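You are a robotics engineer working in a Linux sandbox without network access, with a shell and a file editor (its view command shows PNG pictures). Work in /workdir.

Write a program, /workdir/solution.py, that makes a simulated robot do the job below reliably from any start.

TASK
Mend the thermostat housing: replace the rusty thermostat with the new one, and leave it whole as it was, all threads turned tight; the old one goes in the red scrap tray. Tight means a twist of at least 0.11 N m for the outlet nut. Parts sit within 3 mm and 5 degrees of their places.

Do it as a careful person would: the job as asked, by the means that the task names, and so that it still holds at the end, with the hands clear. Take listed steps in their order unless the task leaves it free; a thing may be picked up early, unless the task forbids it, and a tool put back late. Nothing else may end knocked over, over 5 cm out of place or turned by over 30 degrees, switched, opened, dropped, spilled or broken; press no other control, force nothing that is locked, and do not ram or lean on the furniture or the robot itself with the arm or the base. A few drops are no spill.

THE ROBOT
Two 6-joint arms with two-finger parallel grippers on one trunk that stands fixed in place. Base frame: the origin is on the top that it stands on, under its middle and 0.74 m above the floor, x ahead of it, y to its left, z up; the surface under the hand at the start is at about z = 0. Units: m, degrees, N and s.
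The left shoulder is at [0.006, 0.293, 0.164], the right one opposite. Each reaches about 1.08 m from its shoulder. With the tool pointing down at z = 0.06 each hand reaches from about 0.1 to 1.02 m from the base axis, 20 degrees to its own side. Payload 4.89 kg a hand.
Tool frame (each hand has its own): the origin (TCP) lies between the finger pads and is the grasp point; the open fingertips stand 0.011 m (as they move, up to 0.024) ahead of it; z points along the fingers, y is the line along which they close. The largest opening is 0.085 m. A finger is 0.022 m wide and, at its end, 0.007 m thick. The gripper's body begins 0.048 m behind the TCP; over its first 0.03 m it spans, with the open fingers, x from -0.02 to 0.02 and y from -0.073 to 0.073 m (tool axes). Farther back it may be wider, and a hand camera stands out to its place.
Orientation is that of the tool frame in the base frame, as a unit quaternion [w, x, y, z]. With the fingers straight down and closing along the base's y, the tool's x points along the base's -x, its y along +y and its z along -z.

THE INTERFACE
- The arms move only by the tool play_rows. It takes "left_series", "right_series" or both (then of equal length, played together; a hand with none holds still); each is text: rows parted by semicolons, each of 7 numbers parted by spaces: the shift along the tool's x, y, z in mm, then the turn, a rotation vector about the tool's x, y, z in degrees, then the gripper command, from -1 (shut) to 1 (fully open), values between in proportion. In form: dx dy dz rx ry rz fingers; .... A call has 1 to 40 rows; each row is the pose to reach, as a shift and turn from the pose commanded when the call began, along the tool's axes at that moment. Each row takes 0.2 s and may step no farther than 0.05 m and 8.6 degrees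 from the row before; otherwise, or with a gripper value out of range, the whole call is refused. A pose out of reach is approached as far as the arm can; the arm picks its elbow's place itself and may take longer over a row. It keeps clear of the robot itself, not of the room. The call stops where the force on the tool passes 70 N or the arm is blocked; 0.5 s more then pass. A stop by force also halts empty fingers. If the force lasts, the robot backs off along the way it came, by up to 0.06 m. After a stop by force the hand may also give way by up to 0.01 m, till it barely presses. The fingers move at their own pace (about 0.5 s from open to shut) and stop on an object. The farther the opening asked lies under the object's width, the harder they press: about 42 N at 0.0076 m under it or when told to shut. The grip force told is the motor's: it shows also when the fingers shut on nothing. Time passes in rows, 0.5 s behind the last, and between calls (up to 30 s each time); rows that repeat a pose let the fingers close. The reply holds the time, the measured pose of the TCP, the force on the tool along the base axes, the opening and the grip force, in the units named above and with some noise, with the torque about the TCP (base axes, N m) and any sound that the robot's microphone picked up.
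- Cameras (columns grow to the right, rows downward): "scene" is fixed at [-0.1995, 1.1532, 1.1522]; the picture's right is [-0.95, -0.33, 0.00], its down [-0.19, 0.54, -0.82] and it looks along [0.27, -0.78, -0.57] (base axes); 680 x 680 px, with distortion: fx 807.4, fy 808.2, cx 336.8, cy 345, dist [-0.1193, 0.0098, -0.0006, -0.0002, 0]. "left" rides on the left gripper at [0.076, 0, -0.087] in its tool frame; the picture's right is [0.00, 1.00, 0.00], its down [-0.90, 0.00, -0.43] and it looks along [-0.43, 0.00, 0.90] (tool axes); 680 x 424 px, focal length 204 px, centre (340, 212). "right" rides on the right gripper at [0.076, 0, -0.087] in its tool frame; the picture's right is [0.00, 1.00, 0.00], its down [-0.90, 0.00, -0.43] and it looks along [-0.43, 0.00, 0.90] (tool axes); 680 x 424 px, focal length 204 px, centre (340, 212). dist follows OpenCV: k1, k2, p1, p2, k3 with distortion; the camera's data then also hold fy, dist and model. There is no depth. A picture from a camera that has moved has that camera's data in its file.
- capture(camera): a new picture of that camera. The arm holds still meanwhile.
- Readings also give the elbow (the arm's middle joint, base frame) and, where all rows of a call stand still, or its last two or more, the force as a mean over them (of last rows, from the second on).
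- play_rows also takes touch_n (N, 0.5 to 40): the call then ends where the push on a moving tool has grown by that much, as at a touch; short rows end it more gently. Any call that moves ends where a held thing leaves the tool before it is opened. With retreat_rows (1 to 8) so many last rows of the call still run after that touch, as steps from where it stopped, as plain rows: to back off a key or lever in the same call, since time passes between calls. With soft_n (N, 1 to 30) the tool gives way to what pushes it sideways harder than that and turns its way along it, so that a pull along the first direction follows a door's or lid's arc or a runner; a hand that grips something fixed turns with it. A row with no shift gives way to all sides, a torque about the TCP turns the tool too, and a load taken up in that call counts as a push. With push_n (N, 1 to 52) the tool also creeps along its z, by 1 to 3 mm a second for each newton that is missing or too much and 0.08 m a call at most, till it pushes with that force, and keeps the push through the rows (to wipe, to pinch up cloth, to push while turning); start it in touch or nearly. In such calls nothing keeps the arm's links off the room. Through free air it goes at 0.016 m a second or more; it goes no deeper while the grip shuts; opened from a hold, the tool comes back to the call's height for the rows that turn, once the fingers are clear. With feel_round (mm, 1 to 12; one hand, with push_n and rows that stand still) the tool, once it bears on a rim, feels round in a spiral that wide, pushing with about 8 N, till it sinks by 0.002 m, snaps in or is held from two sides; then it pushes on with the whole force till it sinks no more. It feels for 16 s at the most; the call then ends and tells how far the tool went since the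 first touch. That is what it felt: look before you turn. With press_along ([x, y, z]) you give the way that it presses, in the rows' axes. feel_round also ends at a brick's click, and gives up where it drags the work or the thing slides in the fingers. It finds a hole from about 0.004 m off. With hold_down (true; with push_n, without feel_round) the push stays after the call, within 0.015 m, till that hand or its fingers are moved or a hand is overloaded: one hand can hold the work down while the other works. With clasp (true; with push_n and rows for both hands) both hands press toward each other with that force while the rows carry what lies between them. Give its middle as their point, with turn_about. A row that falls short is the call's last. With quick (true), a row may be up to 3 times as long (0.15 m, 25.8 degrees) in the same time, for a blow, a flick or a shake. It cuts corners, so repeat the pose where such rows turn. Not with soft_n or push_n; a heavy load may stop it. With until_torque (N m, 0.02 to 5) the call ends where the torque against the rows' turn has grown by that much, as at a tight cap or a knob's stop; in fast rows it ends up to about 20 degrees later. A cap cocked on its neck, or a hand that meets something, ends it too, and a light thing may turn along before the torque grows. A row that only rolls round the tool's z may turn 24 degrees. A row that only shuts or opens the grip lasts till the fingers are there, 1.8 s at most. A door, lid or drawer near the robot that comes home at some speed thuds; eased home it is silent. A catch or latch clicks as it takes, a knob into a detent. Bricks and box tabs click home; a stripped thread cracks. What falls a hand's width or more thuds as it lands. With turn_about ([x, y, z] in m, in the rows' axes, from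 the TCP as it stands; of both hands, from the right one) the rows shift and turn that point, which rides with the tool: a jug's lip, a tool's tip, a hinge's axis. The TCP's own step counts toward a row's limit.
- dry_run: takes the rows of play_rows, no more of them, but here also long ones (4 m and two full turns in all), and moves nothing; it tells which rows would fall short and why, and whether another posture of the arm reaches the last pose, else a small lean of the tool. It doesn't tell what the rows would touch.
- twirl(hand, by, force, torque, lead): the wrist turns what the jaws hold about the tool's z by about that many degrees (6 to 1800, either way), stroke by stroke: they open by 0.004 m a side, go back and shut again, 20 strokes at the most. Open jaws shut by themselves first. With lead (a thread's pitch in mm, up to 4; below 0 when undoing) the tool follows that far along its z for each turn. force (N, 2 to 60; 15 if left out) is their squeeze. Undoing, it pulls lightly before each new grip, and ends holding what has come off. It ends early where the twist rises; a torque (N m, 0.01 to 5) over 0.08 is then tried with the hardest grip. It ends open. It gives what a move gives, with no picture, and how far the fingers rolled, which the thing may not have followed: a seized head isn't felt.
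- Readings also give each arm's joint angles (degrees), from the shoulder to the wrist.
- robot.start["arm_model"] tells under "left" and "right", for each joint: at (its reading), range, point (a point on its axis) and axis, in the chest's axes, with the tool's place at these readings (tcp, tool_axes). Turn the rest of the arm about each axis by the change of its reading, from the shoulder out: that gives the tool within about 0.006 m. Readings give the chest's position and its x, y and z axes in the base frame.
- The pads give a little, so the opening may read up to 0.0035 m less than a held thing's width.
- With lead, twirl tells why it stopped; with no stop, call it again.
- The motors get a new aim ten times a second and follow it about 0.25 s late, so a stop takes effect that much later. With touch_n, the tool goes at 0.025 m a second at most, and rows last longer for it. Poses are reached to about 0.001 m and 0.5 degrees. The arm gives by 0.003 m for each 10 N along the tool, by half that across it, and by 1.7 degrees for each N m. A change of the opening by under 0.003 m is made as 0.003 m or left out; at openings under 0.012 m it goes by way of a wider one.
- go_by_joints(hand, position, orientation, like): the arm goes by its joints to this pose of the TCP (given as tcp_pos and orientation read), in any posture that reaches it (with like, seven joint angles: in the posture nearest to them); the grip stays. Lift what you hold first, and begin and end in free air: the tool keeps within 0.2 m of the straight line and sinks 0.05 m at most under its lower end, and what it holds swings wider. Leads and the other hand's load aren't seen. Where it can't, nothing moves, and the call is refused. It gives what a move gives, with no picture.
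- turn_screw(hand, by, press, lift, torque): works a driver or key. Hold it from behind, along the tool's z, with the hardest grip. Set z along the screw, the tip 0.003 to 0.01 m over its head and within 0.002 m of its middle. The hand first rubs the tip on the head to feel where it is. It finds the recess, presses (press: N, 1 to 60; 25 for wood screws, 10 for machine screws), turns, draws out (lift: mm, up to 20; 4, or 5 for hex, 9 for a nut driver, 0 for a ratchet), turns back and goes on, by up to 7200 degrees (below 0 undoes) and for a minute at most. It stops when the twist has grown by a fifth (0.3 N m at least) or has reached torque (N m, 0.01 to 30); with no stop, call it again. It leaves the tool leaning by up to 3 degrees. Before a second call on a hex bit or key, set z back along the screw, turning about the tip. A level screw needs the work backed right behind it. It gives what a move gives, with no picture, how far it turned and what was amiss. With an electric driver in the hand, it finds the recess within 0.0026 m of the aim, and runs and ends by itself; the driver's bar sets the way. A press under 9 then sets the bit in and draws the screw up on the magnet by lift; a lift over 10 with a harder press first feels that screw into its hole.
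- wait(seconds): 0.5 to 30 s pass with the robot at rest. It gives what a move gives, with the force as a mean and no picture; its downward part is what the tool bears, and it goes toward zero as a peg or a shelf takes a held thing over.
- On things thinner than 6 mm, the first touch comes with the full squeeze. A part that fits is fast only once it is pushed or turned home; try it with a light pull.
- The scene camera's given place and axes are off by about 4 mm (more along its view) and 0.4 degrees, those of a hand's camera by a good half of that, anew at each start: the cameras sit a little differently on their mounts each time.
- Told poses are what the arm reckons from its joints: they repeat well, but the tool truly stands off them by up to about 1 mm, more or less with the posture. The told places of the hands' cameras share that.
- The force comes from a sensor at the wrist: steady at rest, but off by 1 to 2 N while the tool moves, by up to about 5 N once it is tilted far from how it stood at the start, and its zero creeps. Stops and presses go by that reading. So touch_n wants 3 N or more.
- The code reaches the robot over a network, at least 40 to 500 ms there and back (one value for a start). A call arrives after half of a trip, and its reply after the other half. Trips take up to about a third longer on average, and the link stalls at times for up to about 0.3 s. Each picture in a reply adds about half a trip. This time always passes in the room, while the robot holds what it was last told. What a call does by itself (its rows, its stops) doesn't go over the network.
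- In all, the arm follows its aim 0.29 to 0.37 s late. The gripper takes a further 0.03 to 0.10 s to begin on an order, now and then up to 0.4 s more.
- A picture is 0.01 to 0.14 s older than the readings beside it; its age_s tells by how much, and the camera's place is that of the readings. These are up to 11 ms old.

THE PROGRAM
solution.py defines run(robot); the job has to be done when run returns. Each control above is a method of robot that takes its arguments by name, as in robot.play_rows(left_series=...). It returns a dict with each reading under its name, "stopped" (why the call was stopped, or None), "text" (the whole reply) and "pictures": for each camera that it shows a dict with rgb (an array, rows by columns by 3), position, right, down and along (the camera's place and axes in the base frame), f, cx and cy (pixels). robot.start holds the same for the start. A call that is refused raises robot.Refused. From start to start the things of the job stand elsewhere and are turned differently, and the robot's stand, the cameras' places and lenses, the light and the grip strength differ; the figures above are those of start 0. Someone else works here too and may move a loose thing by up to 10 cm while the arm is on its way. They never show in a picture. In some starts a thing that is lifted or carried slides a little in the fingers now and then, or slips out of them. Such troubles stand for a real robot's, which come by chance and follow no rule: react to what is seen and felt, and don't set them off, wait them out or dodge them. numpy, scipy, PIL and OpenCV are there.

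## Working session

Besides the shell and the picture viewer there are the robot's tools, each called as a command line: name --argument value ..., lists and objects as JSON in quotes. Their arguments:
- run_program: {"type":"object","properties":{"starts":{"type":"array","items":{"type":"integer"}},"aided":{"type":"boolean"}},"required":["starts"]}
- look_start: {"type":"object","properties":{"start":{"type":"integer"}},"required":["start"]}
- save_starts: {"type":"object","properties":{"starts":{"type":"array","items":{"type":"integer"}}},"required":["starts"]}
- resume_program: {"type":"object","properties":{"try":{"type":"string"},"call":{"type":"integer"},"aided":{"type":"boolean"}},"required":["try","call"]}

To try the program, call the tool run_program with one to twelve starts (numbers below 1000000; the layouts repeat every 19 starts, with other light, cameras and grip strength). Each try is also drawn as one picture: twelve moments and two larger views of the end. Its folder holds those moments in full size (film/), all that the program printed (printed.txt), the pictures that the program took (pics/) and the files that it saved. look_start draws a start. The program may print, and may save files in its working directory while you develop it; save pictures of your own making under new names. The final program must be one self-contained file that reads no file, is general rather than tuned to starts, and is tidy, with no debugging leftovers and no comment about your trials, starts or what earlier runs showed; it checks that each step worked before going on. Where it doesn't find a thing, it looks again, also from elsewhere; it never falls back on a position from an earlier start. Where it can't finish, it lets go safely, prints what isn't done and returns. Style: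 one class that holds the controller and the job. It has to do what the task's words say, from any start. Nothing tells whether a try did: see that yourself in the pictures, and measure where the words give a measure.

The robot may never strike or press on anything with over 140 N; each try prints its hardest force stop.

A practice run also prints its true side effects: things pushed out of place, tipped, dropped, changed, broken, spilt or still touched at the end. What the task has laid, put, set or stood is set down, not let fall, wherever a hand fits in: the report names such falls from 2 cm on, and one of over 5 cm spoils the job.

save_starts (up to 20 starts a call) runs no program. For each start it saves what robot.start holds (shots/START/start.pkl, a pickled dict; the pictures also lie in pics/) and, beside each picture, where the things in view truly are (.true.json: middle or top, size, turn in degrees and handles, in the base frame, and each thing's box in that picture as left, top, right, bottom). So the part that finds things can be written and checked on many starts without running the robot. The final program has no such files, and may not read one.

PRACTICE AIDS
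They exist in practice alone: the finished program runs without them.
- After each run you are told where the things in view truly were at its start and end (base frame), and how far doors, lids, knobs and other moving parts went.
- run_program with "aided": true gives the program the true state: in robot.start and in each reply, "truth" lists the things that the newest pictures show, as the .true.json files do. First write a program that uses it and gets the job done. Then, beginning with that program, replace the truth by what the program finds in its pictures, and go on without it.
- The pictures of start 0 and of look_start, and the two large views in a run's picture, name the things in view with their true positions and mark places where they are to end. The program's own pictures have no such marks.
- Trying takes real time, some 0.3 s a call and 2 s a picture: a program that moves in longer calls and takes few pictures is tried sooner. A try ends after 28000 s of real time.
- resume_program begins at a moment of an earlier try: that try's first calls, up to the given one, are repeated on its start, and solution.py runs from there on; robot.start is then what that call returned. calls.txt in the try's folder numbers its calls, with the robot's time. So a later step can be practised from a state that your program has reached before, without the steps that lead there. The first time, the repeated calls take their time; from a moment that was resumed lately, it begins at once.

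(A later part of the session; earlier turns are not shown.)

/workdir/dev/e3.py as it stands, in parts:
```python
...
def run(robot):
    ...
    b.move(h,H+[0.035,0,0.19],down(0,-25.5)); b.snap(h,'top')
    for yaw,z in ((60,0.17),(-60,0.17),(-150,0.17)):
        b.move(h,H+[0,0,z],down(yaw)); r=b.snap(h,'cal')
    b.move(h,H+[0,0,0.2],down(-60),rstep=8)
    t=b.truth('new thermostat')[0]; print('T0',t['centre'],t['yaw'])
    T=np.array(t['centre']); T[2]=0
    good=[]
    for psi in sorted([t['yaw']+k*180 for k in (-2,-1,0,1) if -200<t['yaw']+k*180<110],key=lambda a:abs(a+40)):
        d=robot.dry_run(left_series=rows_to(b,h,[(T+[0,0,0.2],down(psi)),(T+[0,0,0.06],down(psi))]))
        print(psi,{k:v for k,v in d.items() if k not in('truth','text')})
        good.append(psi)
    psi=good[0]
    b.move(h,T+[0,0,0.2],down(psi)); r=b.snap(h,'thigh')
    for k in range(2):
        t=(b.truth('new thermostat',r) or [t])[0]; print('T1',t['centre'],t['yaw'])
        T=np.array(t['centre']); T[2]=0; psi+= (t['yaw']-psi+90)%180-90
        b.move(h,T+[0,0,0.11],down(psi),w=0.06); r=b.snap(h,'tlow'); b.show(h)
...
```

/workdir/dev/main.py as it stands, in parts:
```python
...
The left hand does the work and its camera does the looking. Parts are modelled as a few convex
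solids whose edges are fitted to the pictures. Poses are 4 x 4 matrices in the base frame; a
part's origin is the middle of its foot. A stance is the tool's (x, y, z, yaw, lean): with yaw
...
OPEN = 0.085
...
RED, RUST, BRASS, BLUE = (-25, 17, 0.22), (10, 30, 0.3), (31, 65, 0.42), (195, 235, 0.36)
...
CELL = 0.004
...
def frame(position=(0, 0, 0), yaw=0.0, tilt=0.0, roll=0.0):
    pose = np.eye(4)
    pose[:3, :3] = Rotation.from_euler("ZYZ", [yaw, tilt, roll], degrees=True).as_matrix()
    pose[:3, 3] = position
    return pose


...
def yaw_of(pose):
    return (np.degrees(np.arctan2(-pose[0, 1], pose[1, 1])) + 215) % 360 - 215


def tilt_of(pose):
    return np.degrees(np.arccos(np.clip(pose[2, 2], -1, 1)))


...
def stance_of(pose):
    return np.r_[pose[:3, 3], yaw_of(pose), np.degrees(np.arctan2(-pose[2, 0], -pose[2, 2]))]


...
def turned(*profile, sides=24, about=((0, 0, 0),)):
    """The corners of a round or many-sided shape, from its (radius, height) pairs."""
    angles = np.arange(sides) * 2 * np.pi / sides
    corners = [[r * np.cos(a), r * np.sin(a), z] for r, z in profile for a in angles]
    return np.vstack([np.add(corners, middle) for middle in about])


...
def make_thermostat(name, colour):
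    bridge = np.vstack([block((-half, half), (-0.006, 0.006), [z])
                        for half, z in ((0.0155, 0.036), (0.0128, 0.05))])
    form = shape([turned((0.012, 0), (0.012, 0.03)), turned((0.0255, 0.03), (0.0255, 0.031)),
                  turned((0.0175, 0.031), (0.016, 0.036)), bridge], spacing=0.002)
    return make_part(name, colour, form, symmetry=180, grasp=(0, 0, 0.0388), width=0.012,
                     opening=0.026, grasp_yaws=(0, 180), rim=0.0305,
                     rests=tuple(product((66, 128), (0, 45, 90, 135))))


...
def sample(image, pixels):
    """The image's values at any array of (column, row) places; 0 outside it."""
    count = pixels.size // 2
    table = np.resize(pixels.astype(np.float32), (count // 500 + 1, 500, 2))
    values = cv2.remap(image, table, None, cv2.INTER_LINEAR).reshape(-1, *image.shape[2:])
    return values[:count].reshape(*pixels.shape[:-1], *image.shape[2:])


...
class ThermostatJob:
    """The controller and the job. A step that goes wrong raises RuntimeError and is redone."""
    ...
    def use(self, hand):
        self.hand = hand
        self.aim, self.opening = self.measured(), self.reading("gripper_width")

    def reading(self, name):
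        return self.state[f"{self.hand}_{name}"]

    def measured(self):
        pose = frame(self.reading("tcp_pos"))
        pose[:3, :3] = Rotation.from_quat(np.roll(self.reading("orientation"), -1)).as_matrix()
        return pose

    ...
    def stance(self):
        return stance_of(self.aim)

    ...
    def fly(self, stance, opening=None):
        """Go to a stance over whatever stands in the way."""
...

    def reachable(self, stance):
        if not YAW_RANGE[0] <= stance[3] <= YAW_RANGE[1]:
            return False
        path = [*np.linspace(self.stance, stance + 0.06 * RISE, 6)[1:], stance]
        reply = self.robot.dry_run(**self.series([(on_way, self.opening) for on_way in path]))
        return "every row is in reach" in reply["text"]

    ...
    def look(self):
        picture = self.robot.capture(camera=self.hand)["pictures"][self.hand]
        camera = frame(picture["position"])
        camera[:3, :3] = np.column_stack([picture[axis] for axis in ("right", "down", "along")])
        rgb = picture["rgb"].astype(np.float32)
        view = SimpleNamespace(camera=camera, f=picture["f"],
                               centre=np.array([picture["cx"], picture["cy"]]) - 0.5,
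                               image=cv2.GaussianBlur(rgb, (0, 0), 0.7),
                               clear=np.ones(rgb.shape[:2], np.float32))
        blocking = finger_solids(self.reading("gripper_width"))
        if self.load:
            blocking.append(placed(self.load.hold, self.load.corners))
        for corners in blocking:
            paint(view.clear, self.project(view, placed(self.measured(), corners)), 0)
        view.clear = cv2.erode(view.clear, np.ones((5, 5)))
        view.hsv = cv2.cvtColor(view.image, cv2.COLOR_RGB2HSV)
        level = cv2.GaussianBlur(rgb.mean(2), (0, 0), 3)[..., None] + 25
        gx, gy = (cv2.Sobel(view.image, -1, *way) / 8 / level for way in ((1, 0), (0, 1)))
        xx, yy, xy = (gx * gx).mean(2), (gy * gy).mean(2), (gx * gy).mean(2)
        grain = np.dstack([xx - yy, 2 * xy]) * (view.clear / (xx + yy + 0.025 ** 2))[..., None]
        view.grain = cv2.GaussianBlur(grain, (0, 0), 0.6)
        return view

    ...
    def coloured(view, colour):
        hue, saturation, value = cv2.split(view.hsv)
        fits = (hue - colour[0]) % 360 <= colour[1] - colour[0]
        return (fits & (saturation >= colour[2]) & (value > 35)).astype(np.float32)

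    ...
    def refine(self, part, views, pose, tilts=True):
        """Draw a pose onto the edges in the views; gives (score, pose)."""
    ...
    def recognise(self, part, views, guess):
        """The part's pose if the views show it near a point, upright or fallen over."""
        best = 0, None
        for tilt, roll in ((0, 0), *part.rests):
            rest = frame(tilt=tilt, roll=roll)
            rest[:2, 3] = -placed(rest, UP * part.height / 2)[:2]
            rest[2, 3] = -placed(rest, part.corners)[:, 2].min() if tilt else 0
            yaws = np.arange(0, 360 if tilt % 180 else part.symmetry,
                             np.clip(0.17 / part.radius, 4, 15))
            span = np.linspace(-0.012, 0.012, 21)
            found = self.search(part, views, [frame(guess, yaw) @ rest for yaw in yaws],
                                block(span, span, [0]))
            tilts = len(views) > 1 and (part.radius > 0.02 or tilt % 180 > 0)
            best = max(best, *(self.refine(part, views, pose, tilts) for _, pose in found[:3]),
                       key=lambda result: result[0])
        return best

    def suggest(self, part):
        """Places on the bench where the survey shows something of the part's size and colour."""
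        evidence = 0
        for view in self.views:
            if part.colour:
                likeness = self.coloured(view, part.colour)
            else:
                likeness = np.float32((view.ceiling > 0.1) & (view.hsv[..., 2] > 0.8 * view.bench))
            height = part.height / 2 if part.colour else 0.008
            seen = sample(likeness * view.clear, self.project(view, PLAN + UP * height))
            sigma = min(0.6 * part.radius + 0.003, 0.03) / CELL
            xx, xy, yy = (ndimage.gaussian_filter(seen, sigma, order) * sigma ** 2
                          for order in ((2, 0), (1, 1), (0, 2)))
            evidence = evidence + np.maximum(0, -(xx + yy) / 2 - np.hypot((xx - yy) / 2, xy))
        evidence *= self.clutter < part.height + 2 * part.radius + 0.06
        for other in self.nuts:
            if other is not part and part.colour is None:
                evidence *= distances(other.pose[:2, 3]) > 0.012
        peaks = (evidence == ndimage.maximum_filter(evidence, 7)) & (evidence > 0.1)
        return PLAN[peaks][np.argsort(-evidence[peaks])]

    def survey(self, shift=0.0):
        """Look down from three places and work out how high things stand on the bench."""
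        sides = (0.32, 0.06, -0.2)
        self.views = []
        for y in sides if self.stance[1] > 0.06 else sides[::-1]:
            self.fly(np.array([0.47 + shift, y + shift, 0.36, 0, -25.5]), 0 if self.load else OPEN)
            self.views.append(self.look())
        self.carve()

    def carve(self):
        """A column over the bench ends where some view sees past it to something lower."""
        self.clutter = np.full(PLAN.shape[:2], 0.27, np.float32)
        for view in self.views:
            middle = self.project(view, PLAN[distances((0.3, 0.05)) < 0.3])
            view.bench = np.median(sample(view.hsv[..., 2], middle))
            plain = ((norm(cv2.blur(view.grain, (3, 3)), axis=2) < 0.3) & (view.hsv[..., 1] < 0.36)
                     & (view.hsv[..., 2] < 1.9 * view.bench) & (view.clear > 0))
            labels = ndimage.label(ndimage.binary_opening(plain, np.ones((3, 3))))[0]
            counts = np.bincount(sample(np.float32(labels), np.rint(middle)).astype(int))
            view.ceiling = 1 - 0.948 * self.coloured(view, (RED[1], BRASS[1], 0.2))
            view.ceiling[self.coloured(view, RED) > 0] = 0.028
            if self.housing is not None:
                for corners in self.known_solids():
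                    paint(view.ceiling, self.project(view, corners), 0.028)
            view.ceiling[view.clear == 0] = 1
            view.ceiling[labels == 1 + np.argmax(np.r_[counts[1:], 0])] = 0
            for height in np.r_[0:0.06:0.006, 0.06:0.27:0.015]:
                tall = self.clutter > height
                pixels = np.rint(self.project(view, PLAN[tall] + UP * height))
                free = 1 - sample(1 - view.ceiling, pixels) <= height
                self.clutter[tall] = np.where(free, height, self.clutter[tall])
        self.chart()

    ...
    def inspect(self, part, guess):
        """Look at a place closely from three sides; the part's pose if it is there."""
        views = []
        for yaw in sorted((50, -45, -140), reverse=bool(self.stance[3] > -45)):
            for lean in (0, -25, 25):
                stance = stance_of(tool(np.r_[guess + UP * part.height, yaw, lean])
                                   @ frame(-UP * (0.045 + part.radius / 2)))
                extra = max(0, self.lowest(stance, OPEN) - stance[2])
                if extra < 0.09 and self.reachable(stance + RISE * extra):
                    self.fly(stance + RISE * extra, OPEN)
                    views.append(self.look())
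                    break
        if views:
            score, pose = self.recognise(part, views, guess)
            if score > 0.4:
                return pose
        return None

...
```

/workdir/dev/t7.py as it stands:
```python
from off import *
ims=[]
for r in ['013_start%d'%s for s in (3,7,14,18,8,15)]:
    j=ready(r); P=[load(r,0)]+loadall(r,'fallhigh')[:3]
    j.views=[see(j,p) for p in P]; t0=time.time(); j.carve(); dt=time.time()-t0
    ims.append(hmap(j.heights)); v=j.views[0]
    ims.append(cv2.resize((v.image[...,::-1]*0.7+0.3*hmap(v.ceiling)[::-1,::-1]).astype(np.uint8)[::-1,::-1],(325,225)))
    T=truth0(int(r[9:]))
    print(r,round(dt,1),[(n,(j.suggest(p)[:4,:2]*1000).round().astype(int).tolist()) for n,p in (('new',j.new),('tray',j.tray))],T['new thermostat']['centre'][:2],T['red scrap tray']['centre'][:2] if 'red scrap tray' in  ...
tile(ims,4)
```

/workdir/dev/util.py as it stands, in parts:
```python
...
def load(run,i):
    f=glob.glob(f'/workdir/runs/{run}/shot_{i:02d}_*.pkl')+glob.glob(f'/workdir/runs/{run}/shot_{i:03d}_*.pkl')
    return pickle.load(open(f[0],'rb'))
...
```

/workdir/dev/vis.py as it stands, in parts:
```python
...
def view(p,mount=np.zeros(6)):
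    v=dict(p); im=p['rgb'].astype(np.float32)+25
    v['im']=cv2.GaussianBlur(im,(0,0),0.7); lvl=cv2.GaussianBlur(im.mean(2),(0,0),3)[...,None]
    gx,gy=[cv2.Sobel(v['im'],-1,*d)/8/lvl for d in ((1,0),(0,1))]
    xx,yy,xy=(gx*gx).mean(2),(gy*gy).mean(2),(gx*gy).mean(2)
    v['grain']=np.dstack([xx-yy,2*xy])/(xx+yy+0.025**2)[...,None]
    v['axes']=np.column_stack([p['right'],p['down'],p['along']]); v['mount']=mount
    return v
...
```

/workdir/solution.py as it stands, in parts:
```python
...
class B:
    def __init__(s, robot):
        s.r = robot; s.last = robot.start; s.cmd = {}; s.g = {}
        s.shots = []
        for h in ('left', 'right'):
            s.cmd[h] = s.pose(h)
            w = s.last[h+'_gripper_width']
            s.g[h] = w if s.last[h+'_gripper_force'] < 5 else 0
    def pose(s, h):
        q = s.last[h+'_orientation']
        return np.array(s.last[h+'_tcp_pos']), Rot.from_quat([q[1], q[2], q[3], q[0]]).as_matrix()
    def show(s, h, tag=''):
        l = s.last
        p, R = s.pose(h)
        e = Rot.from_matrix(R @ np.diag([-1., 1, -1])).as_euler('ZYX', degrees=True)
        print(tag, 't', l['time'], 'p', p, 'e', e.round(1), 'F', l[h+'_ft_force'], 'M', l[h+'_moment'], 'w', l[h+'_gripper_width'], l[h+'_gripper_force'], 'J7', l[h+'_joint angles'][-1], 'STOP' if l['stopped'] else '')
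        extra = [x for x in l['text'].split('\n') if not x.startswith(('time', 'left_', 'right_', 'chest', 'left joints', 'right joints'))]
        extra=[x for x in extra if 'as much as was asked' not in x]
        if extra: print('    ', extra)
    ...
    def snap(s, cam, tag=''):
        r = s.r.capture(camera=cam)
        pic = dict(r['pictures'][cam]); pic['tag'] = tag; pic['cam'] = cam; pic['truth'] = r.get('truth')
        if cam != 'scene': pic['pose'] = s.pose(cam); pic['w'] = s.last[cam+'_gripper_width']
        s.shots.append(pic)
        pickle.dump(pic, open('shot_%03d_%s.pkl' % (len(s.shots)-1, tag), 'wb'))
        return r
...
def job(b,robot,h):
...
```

View /workdir/v/m.png

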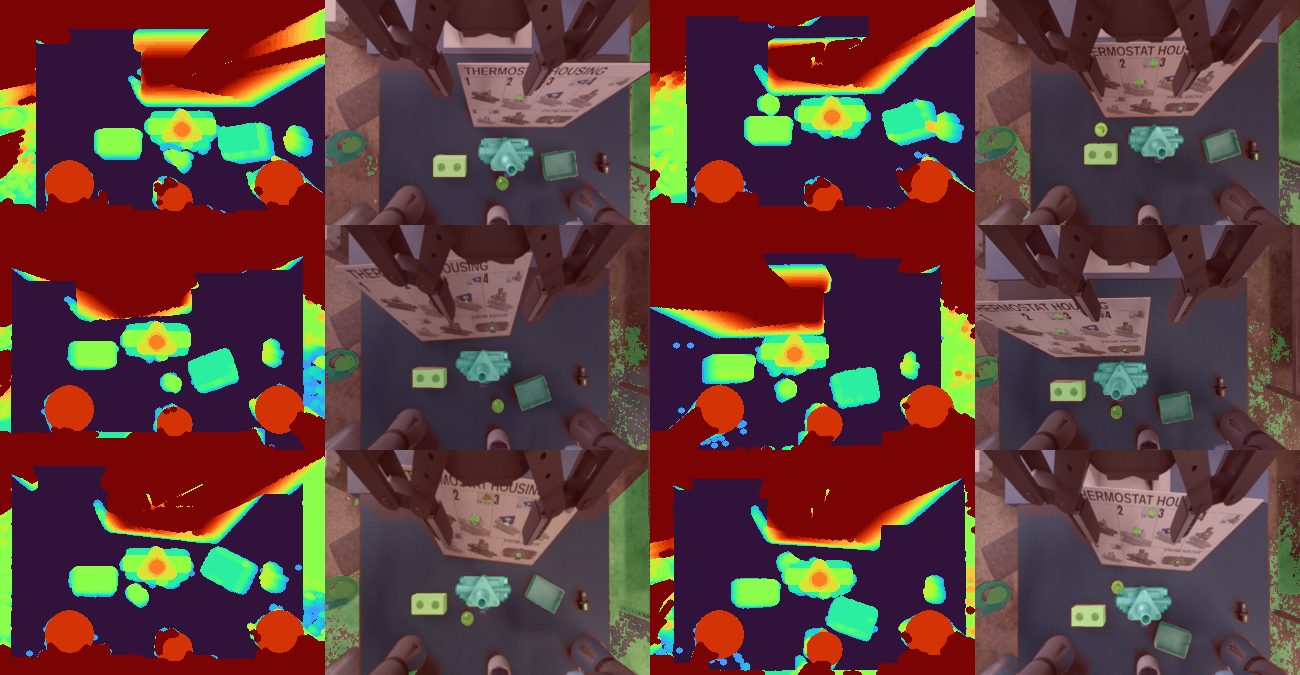

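```bash
cd /workdir/dev && python - <<'E'
s=open('main.py').read()
def rep(a,b,n=1):
    global s
    assert s.count(a)>=1,a
    s=s.replace(a,b)
rep("0.025 ** 2","0.02 ** 2"); rep("cv2.GaussianBlur(grain, (0, 0), 0.6)","cv2.GaussianBlur(grain, (0, 0), 0.45)")
rep("turned((0.0255, 0.03), (0.0255, 0.031)),\n                  turned((0.0175, 0.031), (0.016, 0.036))","turned((0.0256, 0.0305), (0.0256, 0.0317)),\n                  turned((0.0175, 0.0317), (0.016, 0.0365))")
rep("((0.0155, 0.036), (0.0128, 0.05))","((0.0155, 0.0365), (0.0128, 0.0505))")
rep("""            span = np.linspace(-0.012, 0.012, 21)
""","""            span = np.linspace(-1, 1, 21) * (0.009 + 0.2 * part.radius)
""")
rep("""            best = max(best, *(self.refine(part, views, pose, tilts) for _, pose in found[:3]),
                       key=lambda result: result[0])
        return best""","""            for _, pose in found[:3]:
                score, pose = self.refine(part, views, pose, tilts)
                if score + handicap > best:
                    best, best_pose = score + handicap, pose
        return best_pose""")
rep("""        best = 0, None
        for tilt, roll in ((0, 0), *part.rests):
""","""        best, best_pose = 0.42, None
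        for tilt, roll in ((0, 0), *part.rests):
            handicap = 0.13 if tilt % 180 else 0  # a lying part's flanks mirror the bench
            if handicap and best > 0.5:
                break
""")
rep("""        if views:
            score, pose = self.recognise(part, views, guess)
            if score > 0.4:
                return pose
        return None""","""        return self.recognise(part, views, guess) if views else None""")
rep("sigma = min(0.6 * part.radius + 0.003, 0.03) / CELL","sigma = (0.55 * part.radius + 0.004) / CELL")
rep("""        sides = (0.32, 0.06, -0.2)
        self.views = []
        for y in sides if self.stance[1] > 0.06 else sides[::-1]:
            self.fly(np.array([0.47 + shift, y + shift, 0.36, 0, -25.5]), 0 if self.load else OPEN)""","""        places = ((0.45, 0.32), (0.6, 0.06), (0.45, -0.2))
        self.views = []
        for x, y in places if self.stance[1] > 0.06 else places[::-1]:
            self.fly(np.array([x + shift, y + shift, 0.35, 0, -25.5]), 0 if self.load else OPEN)""")
rep("""            view.bench = np.median(sample(view.hsv[..., 2], middle))
            plain = ((norm(cv2.blur(view.grain, (3, 3)), axis=2) < 0.3) & (view.hsv[..., 1] < 0.36)
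                     & (view.hsv[..., 2] < 1.9 * view.bench) & (view.clear > 0))""","""            bench = np.median(sample(view.image, middle), axis=0) + 1
            hue, tint, view.shade = cv2.split(cv2.cvtColor(view.image / bench, cv2.COLOR_RGB2HSV))
            plain = ((norm(cv2.blur(view.grain, (3, 3)), axis=2) < 0.4) & (tint < 0.22)
                     & (view.shade < 1.9) & (view.clear > 0))""")
rep("""1 - 0.948 * self.coloured(view, (RED[1], BRASS[1], 0.2))
            view.ceiling[self.coloured(view, RED) > 0] = 0.028""","""np.float32(np.where((hue < BRASS[1]) & (tint > 0.24), 0.052, 1))
            view.ceiling[(self.coloured(view, RED) > 0) & (tint > 0.24)] = 0.028""")
rep("(view.hsv[..., 2] > 0.8 * view.bench)","(view.shade > 0.8)")
open('main.py','w').write(s)
E
cat > hook.py <<'E'


# ---------------- dev hook ----------------
import pickle, builtins, time as _time
np.set_printoptions(suppress=True, precision=4, linewidth=220)
_log = open('log.txt', 'w'); _d = [0]; _n = [0]; _tag = ['']; _truth = [None]
def L(*a): builtins.print(' ' * _d[0], *a, file=_log, flush=True)
def print(*a): builtins.print(*a); L('PRINT', *a)
def _s(a):
    if isinstance(a, SimpleNamespace): return getattr(a, 'name', 'view')
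    if isinstance(a, np.ndarray) and a.shape == (4, 4): return '<%s y%.1f t%.1f>' % (a[:3, 3], yaw_of(a), tilt_of(a))
    if isinstance(a, np.ndarray): return str(a[:4] if a.ndim > 1 else a).replace('\n', '')
    if isinstance(a, (list, tuple)): return '(' + ','.join(_s(x) for x in a[:3]) + ')'
    if isinstance(a, (float, np.floating)): return '%.4f' % a
    return getattr(a, '__name__', str(a))
def _wrap(name, enter):
    f = getattr(ThermostatJob, name)
    def g(self, *a, **k):
        if enter: L('>', name, *map(_s, a), 't', self.state['time']); _d[0] += 1; old = _tag[0]; _tag[0] = name.replace('_', '')
        try: r = f(self, *a, **k)
        finally:
            if enter: _d[0] -= 1; _tag[0] = old
        if not enter and not (name == 'reachable' and r): L(name, *map(_s, a), '=', _s(r))
        return r
    setattr(ThermostatJob, name, g)
for _k in 'attempt survey inspect locate fetch pick_up pick_up_fallen set_down insert unscrew start_thread tighten free_hand fly find_housing'.split(): _wrap(_k, True)
for _k in 'recognise suggest spot_housing calibrate gasket_clings free_spot resistance twist grip_flats reachable refine'.split(): _wrap(_k, False)
class _Spy:
    def __init__(s, r): s._r = r
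    def __getattr__(s, k): return getattr(s._r, k)
    def capture(s, camera):
        r = s._r.capture(camera=camera); j = s.job; m = j.measured(); _truth[0] = r.get('truth')
        pic = dict(r['pictures'][camera], tag=_tag[0], truth=r.get('truth'), pose=(m[:3, 3], m[:3, :3]), w=j.reading('gripper_width'), mount=j.mount, housing=j.housing, load=j.load and (j.load.name, j.load.hold))
        pickle.dump(pic, open('shot_%03d_%s.pkl' % (_n[0], _tag[0]), 'wb'))
        c = [t for t in r.get('truth') or [] if 'centre' in t]; t = min(c, key=lambda t: norm((t['centre'] - m[:3, 3]) * [1, 1, .1])) if c else None
        L('shot', _n[0], *((t['name'], t['centre'], t['yaw'], t['tilt']) if t else ())); _n[0] += 1
        return r
    def play_rows(s, **k):
        k = _inject(s, k)
        r = s._r.play_rows(**k); h = 'left' if 'left_series' in k else 'right'
        m = frame(r[h + '_tcp_pos']); m[:3, :3] = Rotation.from_quat(np.roll(r[h + '_orientation'], -1)).as_matrix()
        extra = [x[:250] for x in r['text'].split('\n') if not x.startswith(('time', 'left_', 'right_', 'chest', 'left joints', 'right joints', 'stops so far')) and 'as much as was asked' not in x]
        L('.', r['time'], k[h + '_series'].count(';') + 1, m[:3, 3], stance_of(m)[3:].round(1), 'F', r[h + '_ft_force'], 'Mz', r[h + '_moment'][2], 'w', r[h + '_gripper_width'], r[h + '_gripper_force'], *[x for x in k if 'series' not in x], 'STOP' if r['stopped'] else '', *extra)
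        return r
def _inject(s, k): return k
def run(robot):
    spy = _Spy(robot); spy.job = ThermostatJob(spy); spy.job.run()
E
cat main.py hook.py > ../solution.py; python t7.py | cut -c1-220
```

```text
013_start3 0.3 [('new', [[164, -20], [236, 180], [236, 252]]), ('tray', [[228, -284], [0, 604], [52, 696], [156, 600]])] [0.164, -0.017] [0.234, -0.282]
013_start7 0.3 [('new', [[380, 216], [280, 188], [280, 256], [660, -20]]), ('tray', [[308, -292], [312, -344], [176, 684], [284, 696]])] [0.382, 0.218] [0.31, -0.337]
013_start14 0.3 [('new', [[168, 4], [280, 288], [280, 356]]), ('tray', [[212, -140], [-20, 696], [-60, 276], [348, 696]])] [0.169, 0.004] 
013_start18 0.3 [('new', [[140, 148], [224, 336], [220, 408]]), ('tray', [[152, -128]])] [0.145, 0.145] 
013_start8 0.2 [('new', [[220, 144], [280, 360], [280, 288], [628, 112]]), ('tray', [[336, -184], [48, 696]])] [0.223, 0.143] [0.32, -0.21]
013_start15 0.3 [('new', [[348, 136], [648, -20], [576, 52]]), ('tray', [[120, -144], [16, 696]])] [0.347, 0.136] 
```

run_program --starts '[19,32,37]' --aided true

```text
start 19: the program ran to its end; ended at 2018 s after 844 calls; force stops 4, the hardest at 79 N; side effects: none; picture: runs/014_start19/film.png
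truly, at the start (base frame, m): new thermostat middle [0.447, -0.027, 0.026], turned -93.0 degrees; outlet gasket middle [0.335, -0.03, 0.077], turned -90.0 degrees; water outlet middle [0.346, -0.03, 0.109], turned -90.0 degrees; outlet nut middle [0.386, -0.03, 0.086], turned -90.0 degrees; outlet nut middle [0.306, 0.023, 0.086], turned -90.0 degrees; outlet nut middle [0.306, -0.083, 0.086], turned -90.0 degrees; rusty thermostat middle [0.33, -0.03, 0.063], turned -90.0 degrees; leaflet middle [0.613, -0.059, 0.133], turned -90.0 degrees
truly, at the end (base frame, m): outlet gasket middle [0.336, -0.03, 0.076], turned -90.0 degrees; water outlet middle [0.346, -0.03, 0.109], turned -90.0 degrees; outlet nut middle [0.386, -0.03, 0.086], turned -77.0 degrees; outlet nut middle [0.306, 0.023, 0.086], turned -85.0 degrees; outlet nut middle [0.306, -0.083, 0.086], turned -14.0 degrees; rusty thermostat middle [0.151, -0.084, 0.03], turned -90.0 degrees; red scrap tray top [0.147, -0.08, 0.004], turned 108.0 degrees; red scrap tray middle [0.147, -0.08, 0.014], turned 108.0 degrees; leaflet middle [0.613, -0.059, 0.133], turned -90.0 degrees; thermostat stand middle [0.28, 0.22, 0.017], turned -90.0 degrees
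Trouble: stopped in row 16 (left hand): the force on the tool passed its limit at 70 N (the readings are from after the stop); the commanded pose is now the measured one
Trouble: stopped in row 16 (left hand): the force on the tool passed its limit at 71 N (the readings are from after the stop); the commanded pose is now the measured one
Trouble: stopped in row 16 (left hand): the force on the tool passed its limit at 75 N (the readings are from after the stop); the commanded pose is now the measured one
Trouble: stopped in row 16 (left hand): the force on the tool passed its limit at 79 N (the readings are from after the stop); the commanded pose is now the measured one
Trouble: the scrap tray isn't where it was
The job is done.

start 32: the program ran to its end; ended at 1504 s after 677 calls; force stops 0; side effects: none; picture: runs/014_start32/film.png
truly, at the start (base frame, m): outlet gasket middle [0.335, 0.07, 0.077], turned -90.0 degrees; water outlet middle [0.346, 0.07, 0.109], turned -90.0 degrees; outlet nut middle [0.386, 0.07, 0.086], turned -90.0 degrees; outlet nut middle [0.306, 0.123, 0.086], turned -90.0 degrees; outlet nut middle [0.306, 0.017, 0.086], turned -90.0 degrees; red scrap tray top [0.352, -0.203, 0.004], turned -71.0 degrees; leaflet middle [0.575, -0.058, 0.133], turned -95.0 degrees; thermostat stand middle [0.28, 0.32, 0.017], turned -90.0 degrees; red scrap tray middle [0.352, -0.203, 0.014], turned -71.0 degrees
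truly, at the end (base frame, m): outlet gasket middle [0.336, 0.069, 0.077], turned -90.0 degrees; water outlet middle [0.346, 0.069, 0.109], turned -90.0 degrees; outlet nut middle [0.386, 0.07, 0.086], turned -72.0 degrees; outlet nut middle [0.306, 0.017, 0.086], turned -8.0 degrees; rusty thermostat middle [0.356, -0.196, 0.03], turned -90.0 degrees; red scrap tray top [0.352, -0.203, 0.004], turned -71.0 degrees; leaflet middle [0.575, -0.058, 0.133], turned -95.0 degrees; red scrap tray middle [0.352, -0.203, 0.014], turned -71.0 degrees; thermostat stand middle [0.28, 0.32, 0.017], turned -90.0 degrees
Trouble: the arm fell short of its aim
The job is done.

start 37: the program ran to its end; ended at 607 s after 229 calls; force stops 0; side effects: none; picture: runs/014_start37/film.png
truly, at the start (base frame, m): new thermostat middle [0.145, 0.145, 0.026], turned -100.0 degrees; outlet gasket middle [0.285, 0.12, 0.077], turned -90.0 degrees; water outlet middle [0.296, 0.12, 0.109], turned -90.0 degrees; outlet nut middle [0.336, 0.12, 0.086], turned -90.0 degrees; outlet nut middle [0.256, 0.173, 0.086], turned -90.0 degrees; outlet nut middle [0.256, 0.067, 0.086], turned -90.0 degrees; red scrap tray top [0.154, -0.126, 0.004], turned -80.0 degrees; leaflet middle [0.466, 0.229, 0.133], turned -89.0 degrees; thermostat stand middle [0.23, 0.37, 0.017], turned -90.0 degrees
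truly, at the end (base frame, m): new thermostat middle [0.145, 0.145, 0.026], turned -100.0 degrees; outlet gasket middle [0.465, -0.183, 0.009], turned -75.0 degrees; water outlet middle [0.475, -0.18, 0.041], turned -75.0 degrees; outlet nut middle [0.364, -0.072, 0.006], turned -90.0 degrees; outlet nut middle [0.188, 0.056, 0.006], turned 0.0 degrees; outlet nut middle [0.268, -0.056, 0.006], turned -90.0 degrees; rusty thermostat middle [0.28, 0.12, 0.063], turned -90.0 degrees; red scrap tray top [0.154, -0.126, 0.004], turned -80.0 degrees; red scrap tray middle [0.154, -0.126, 0.014], turned -80.0 degrees; air flow sensor middle [0.24, -0.34, 0.013], turned 1.0 degrees
Trouble: the arm fell short of its aim
Trouble: the arm fell short of its aim
Trouble: the arm fell short of its aim
Trouble: the arm fell short of its aim
Trouble: the arm fell short of its aim
Not done: put the rusty thermostat in the scrap tray; fit the new thermostat; put the gasket and the outlet back; screw the left nut on tight; screw the far nut on tight; screw the right nut on tight
```

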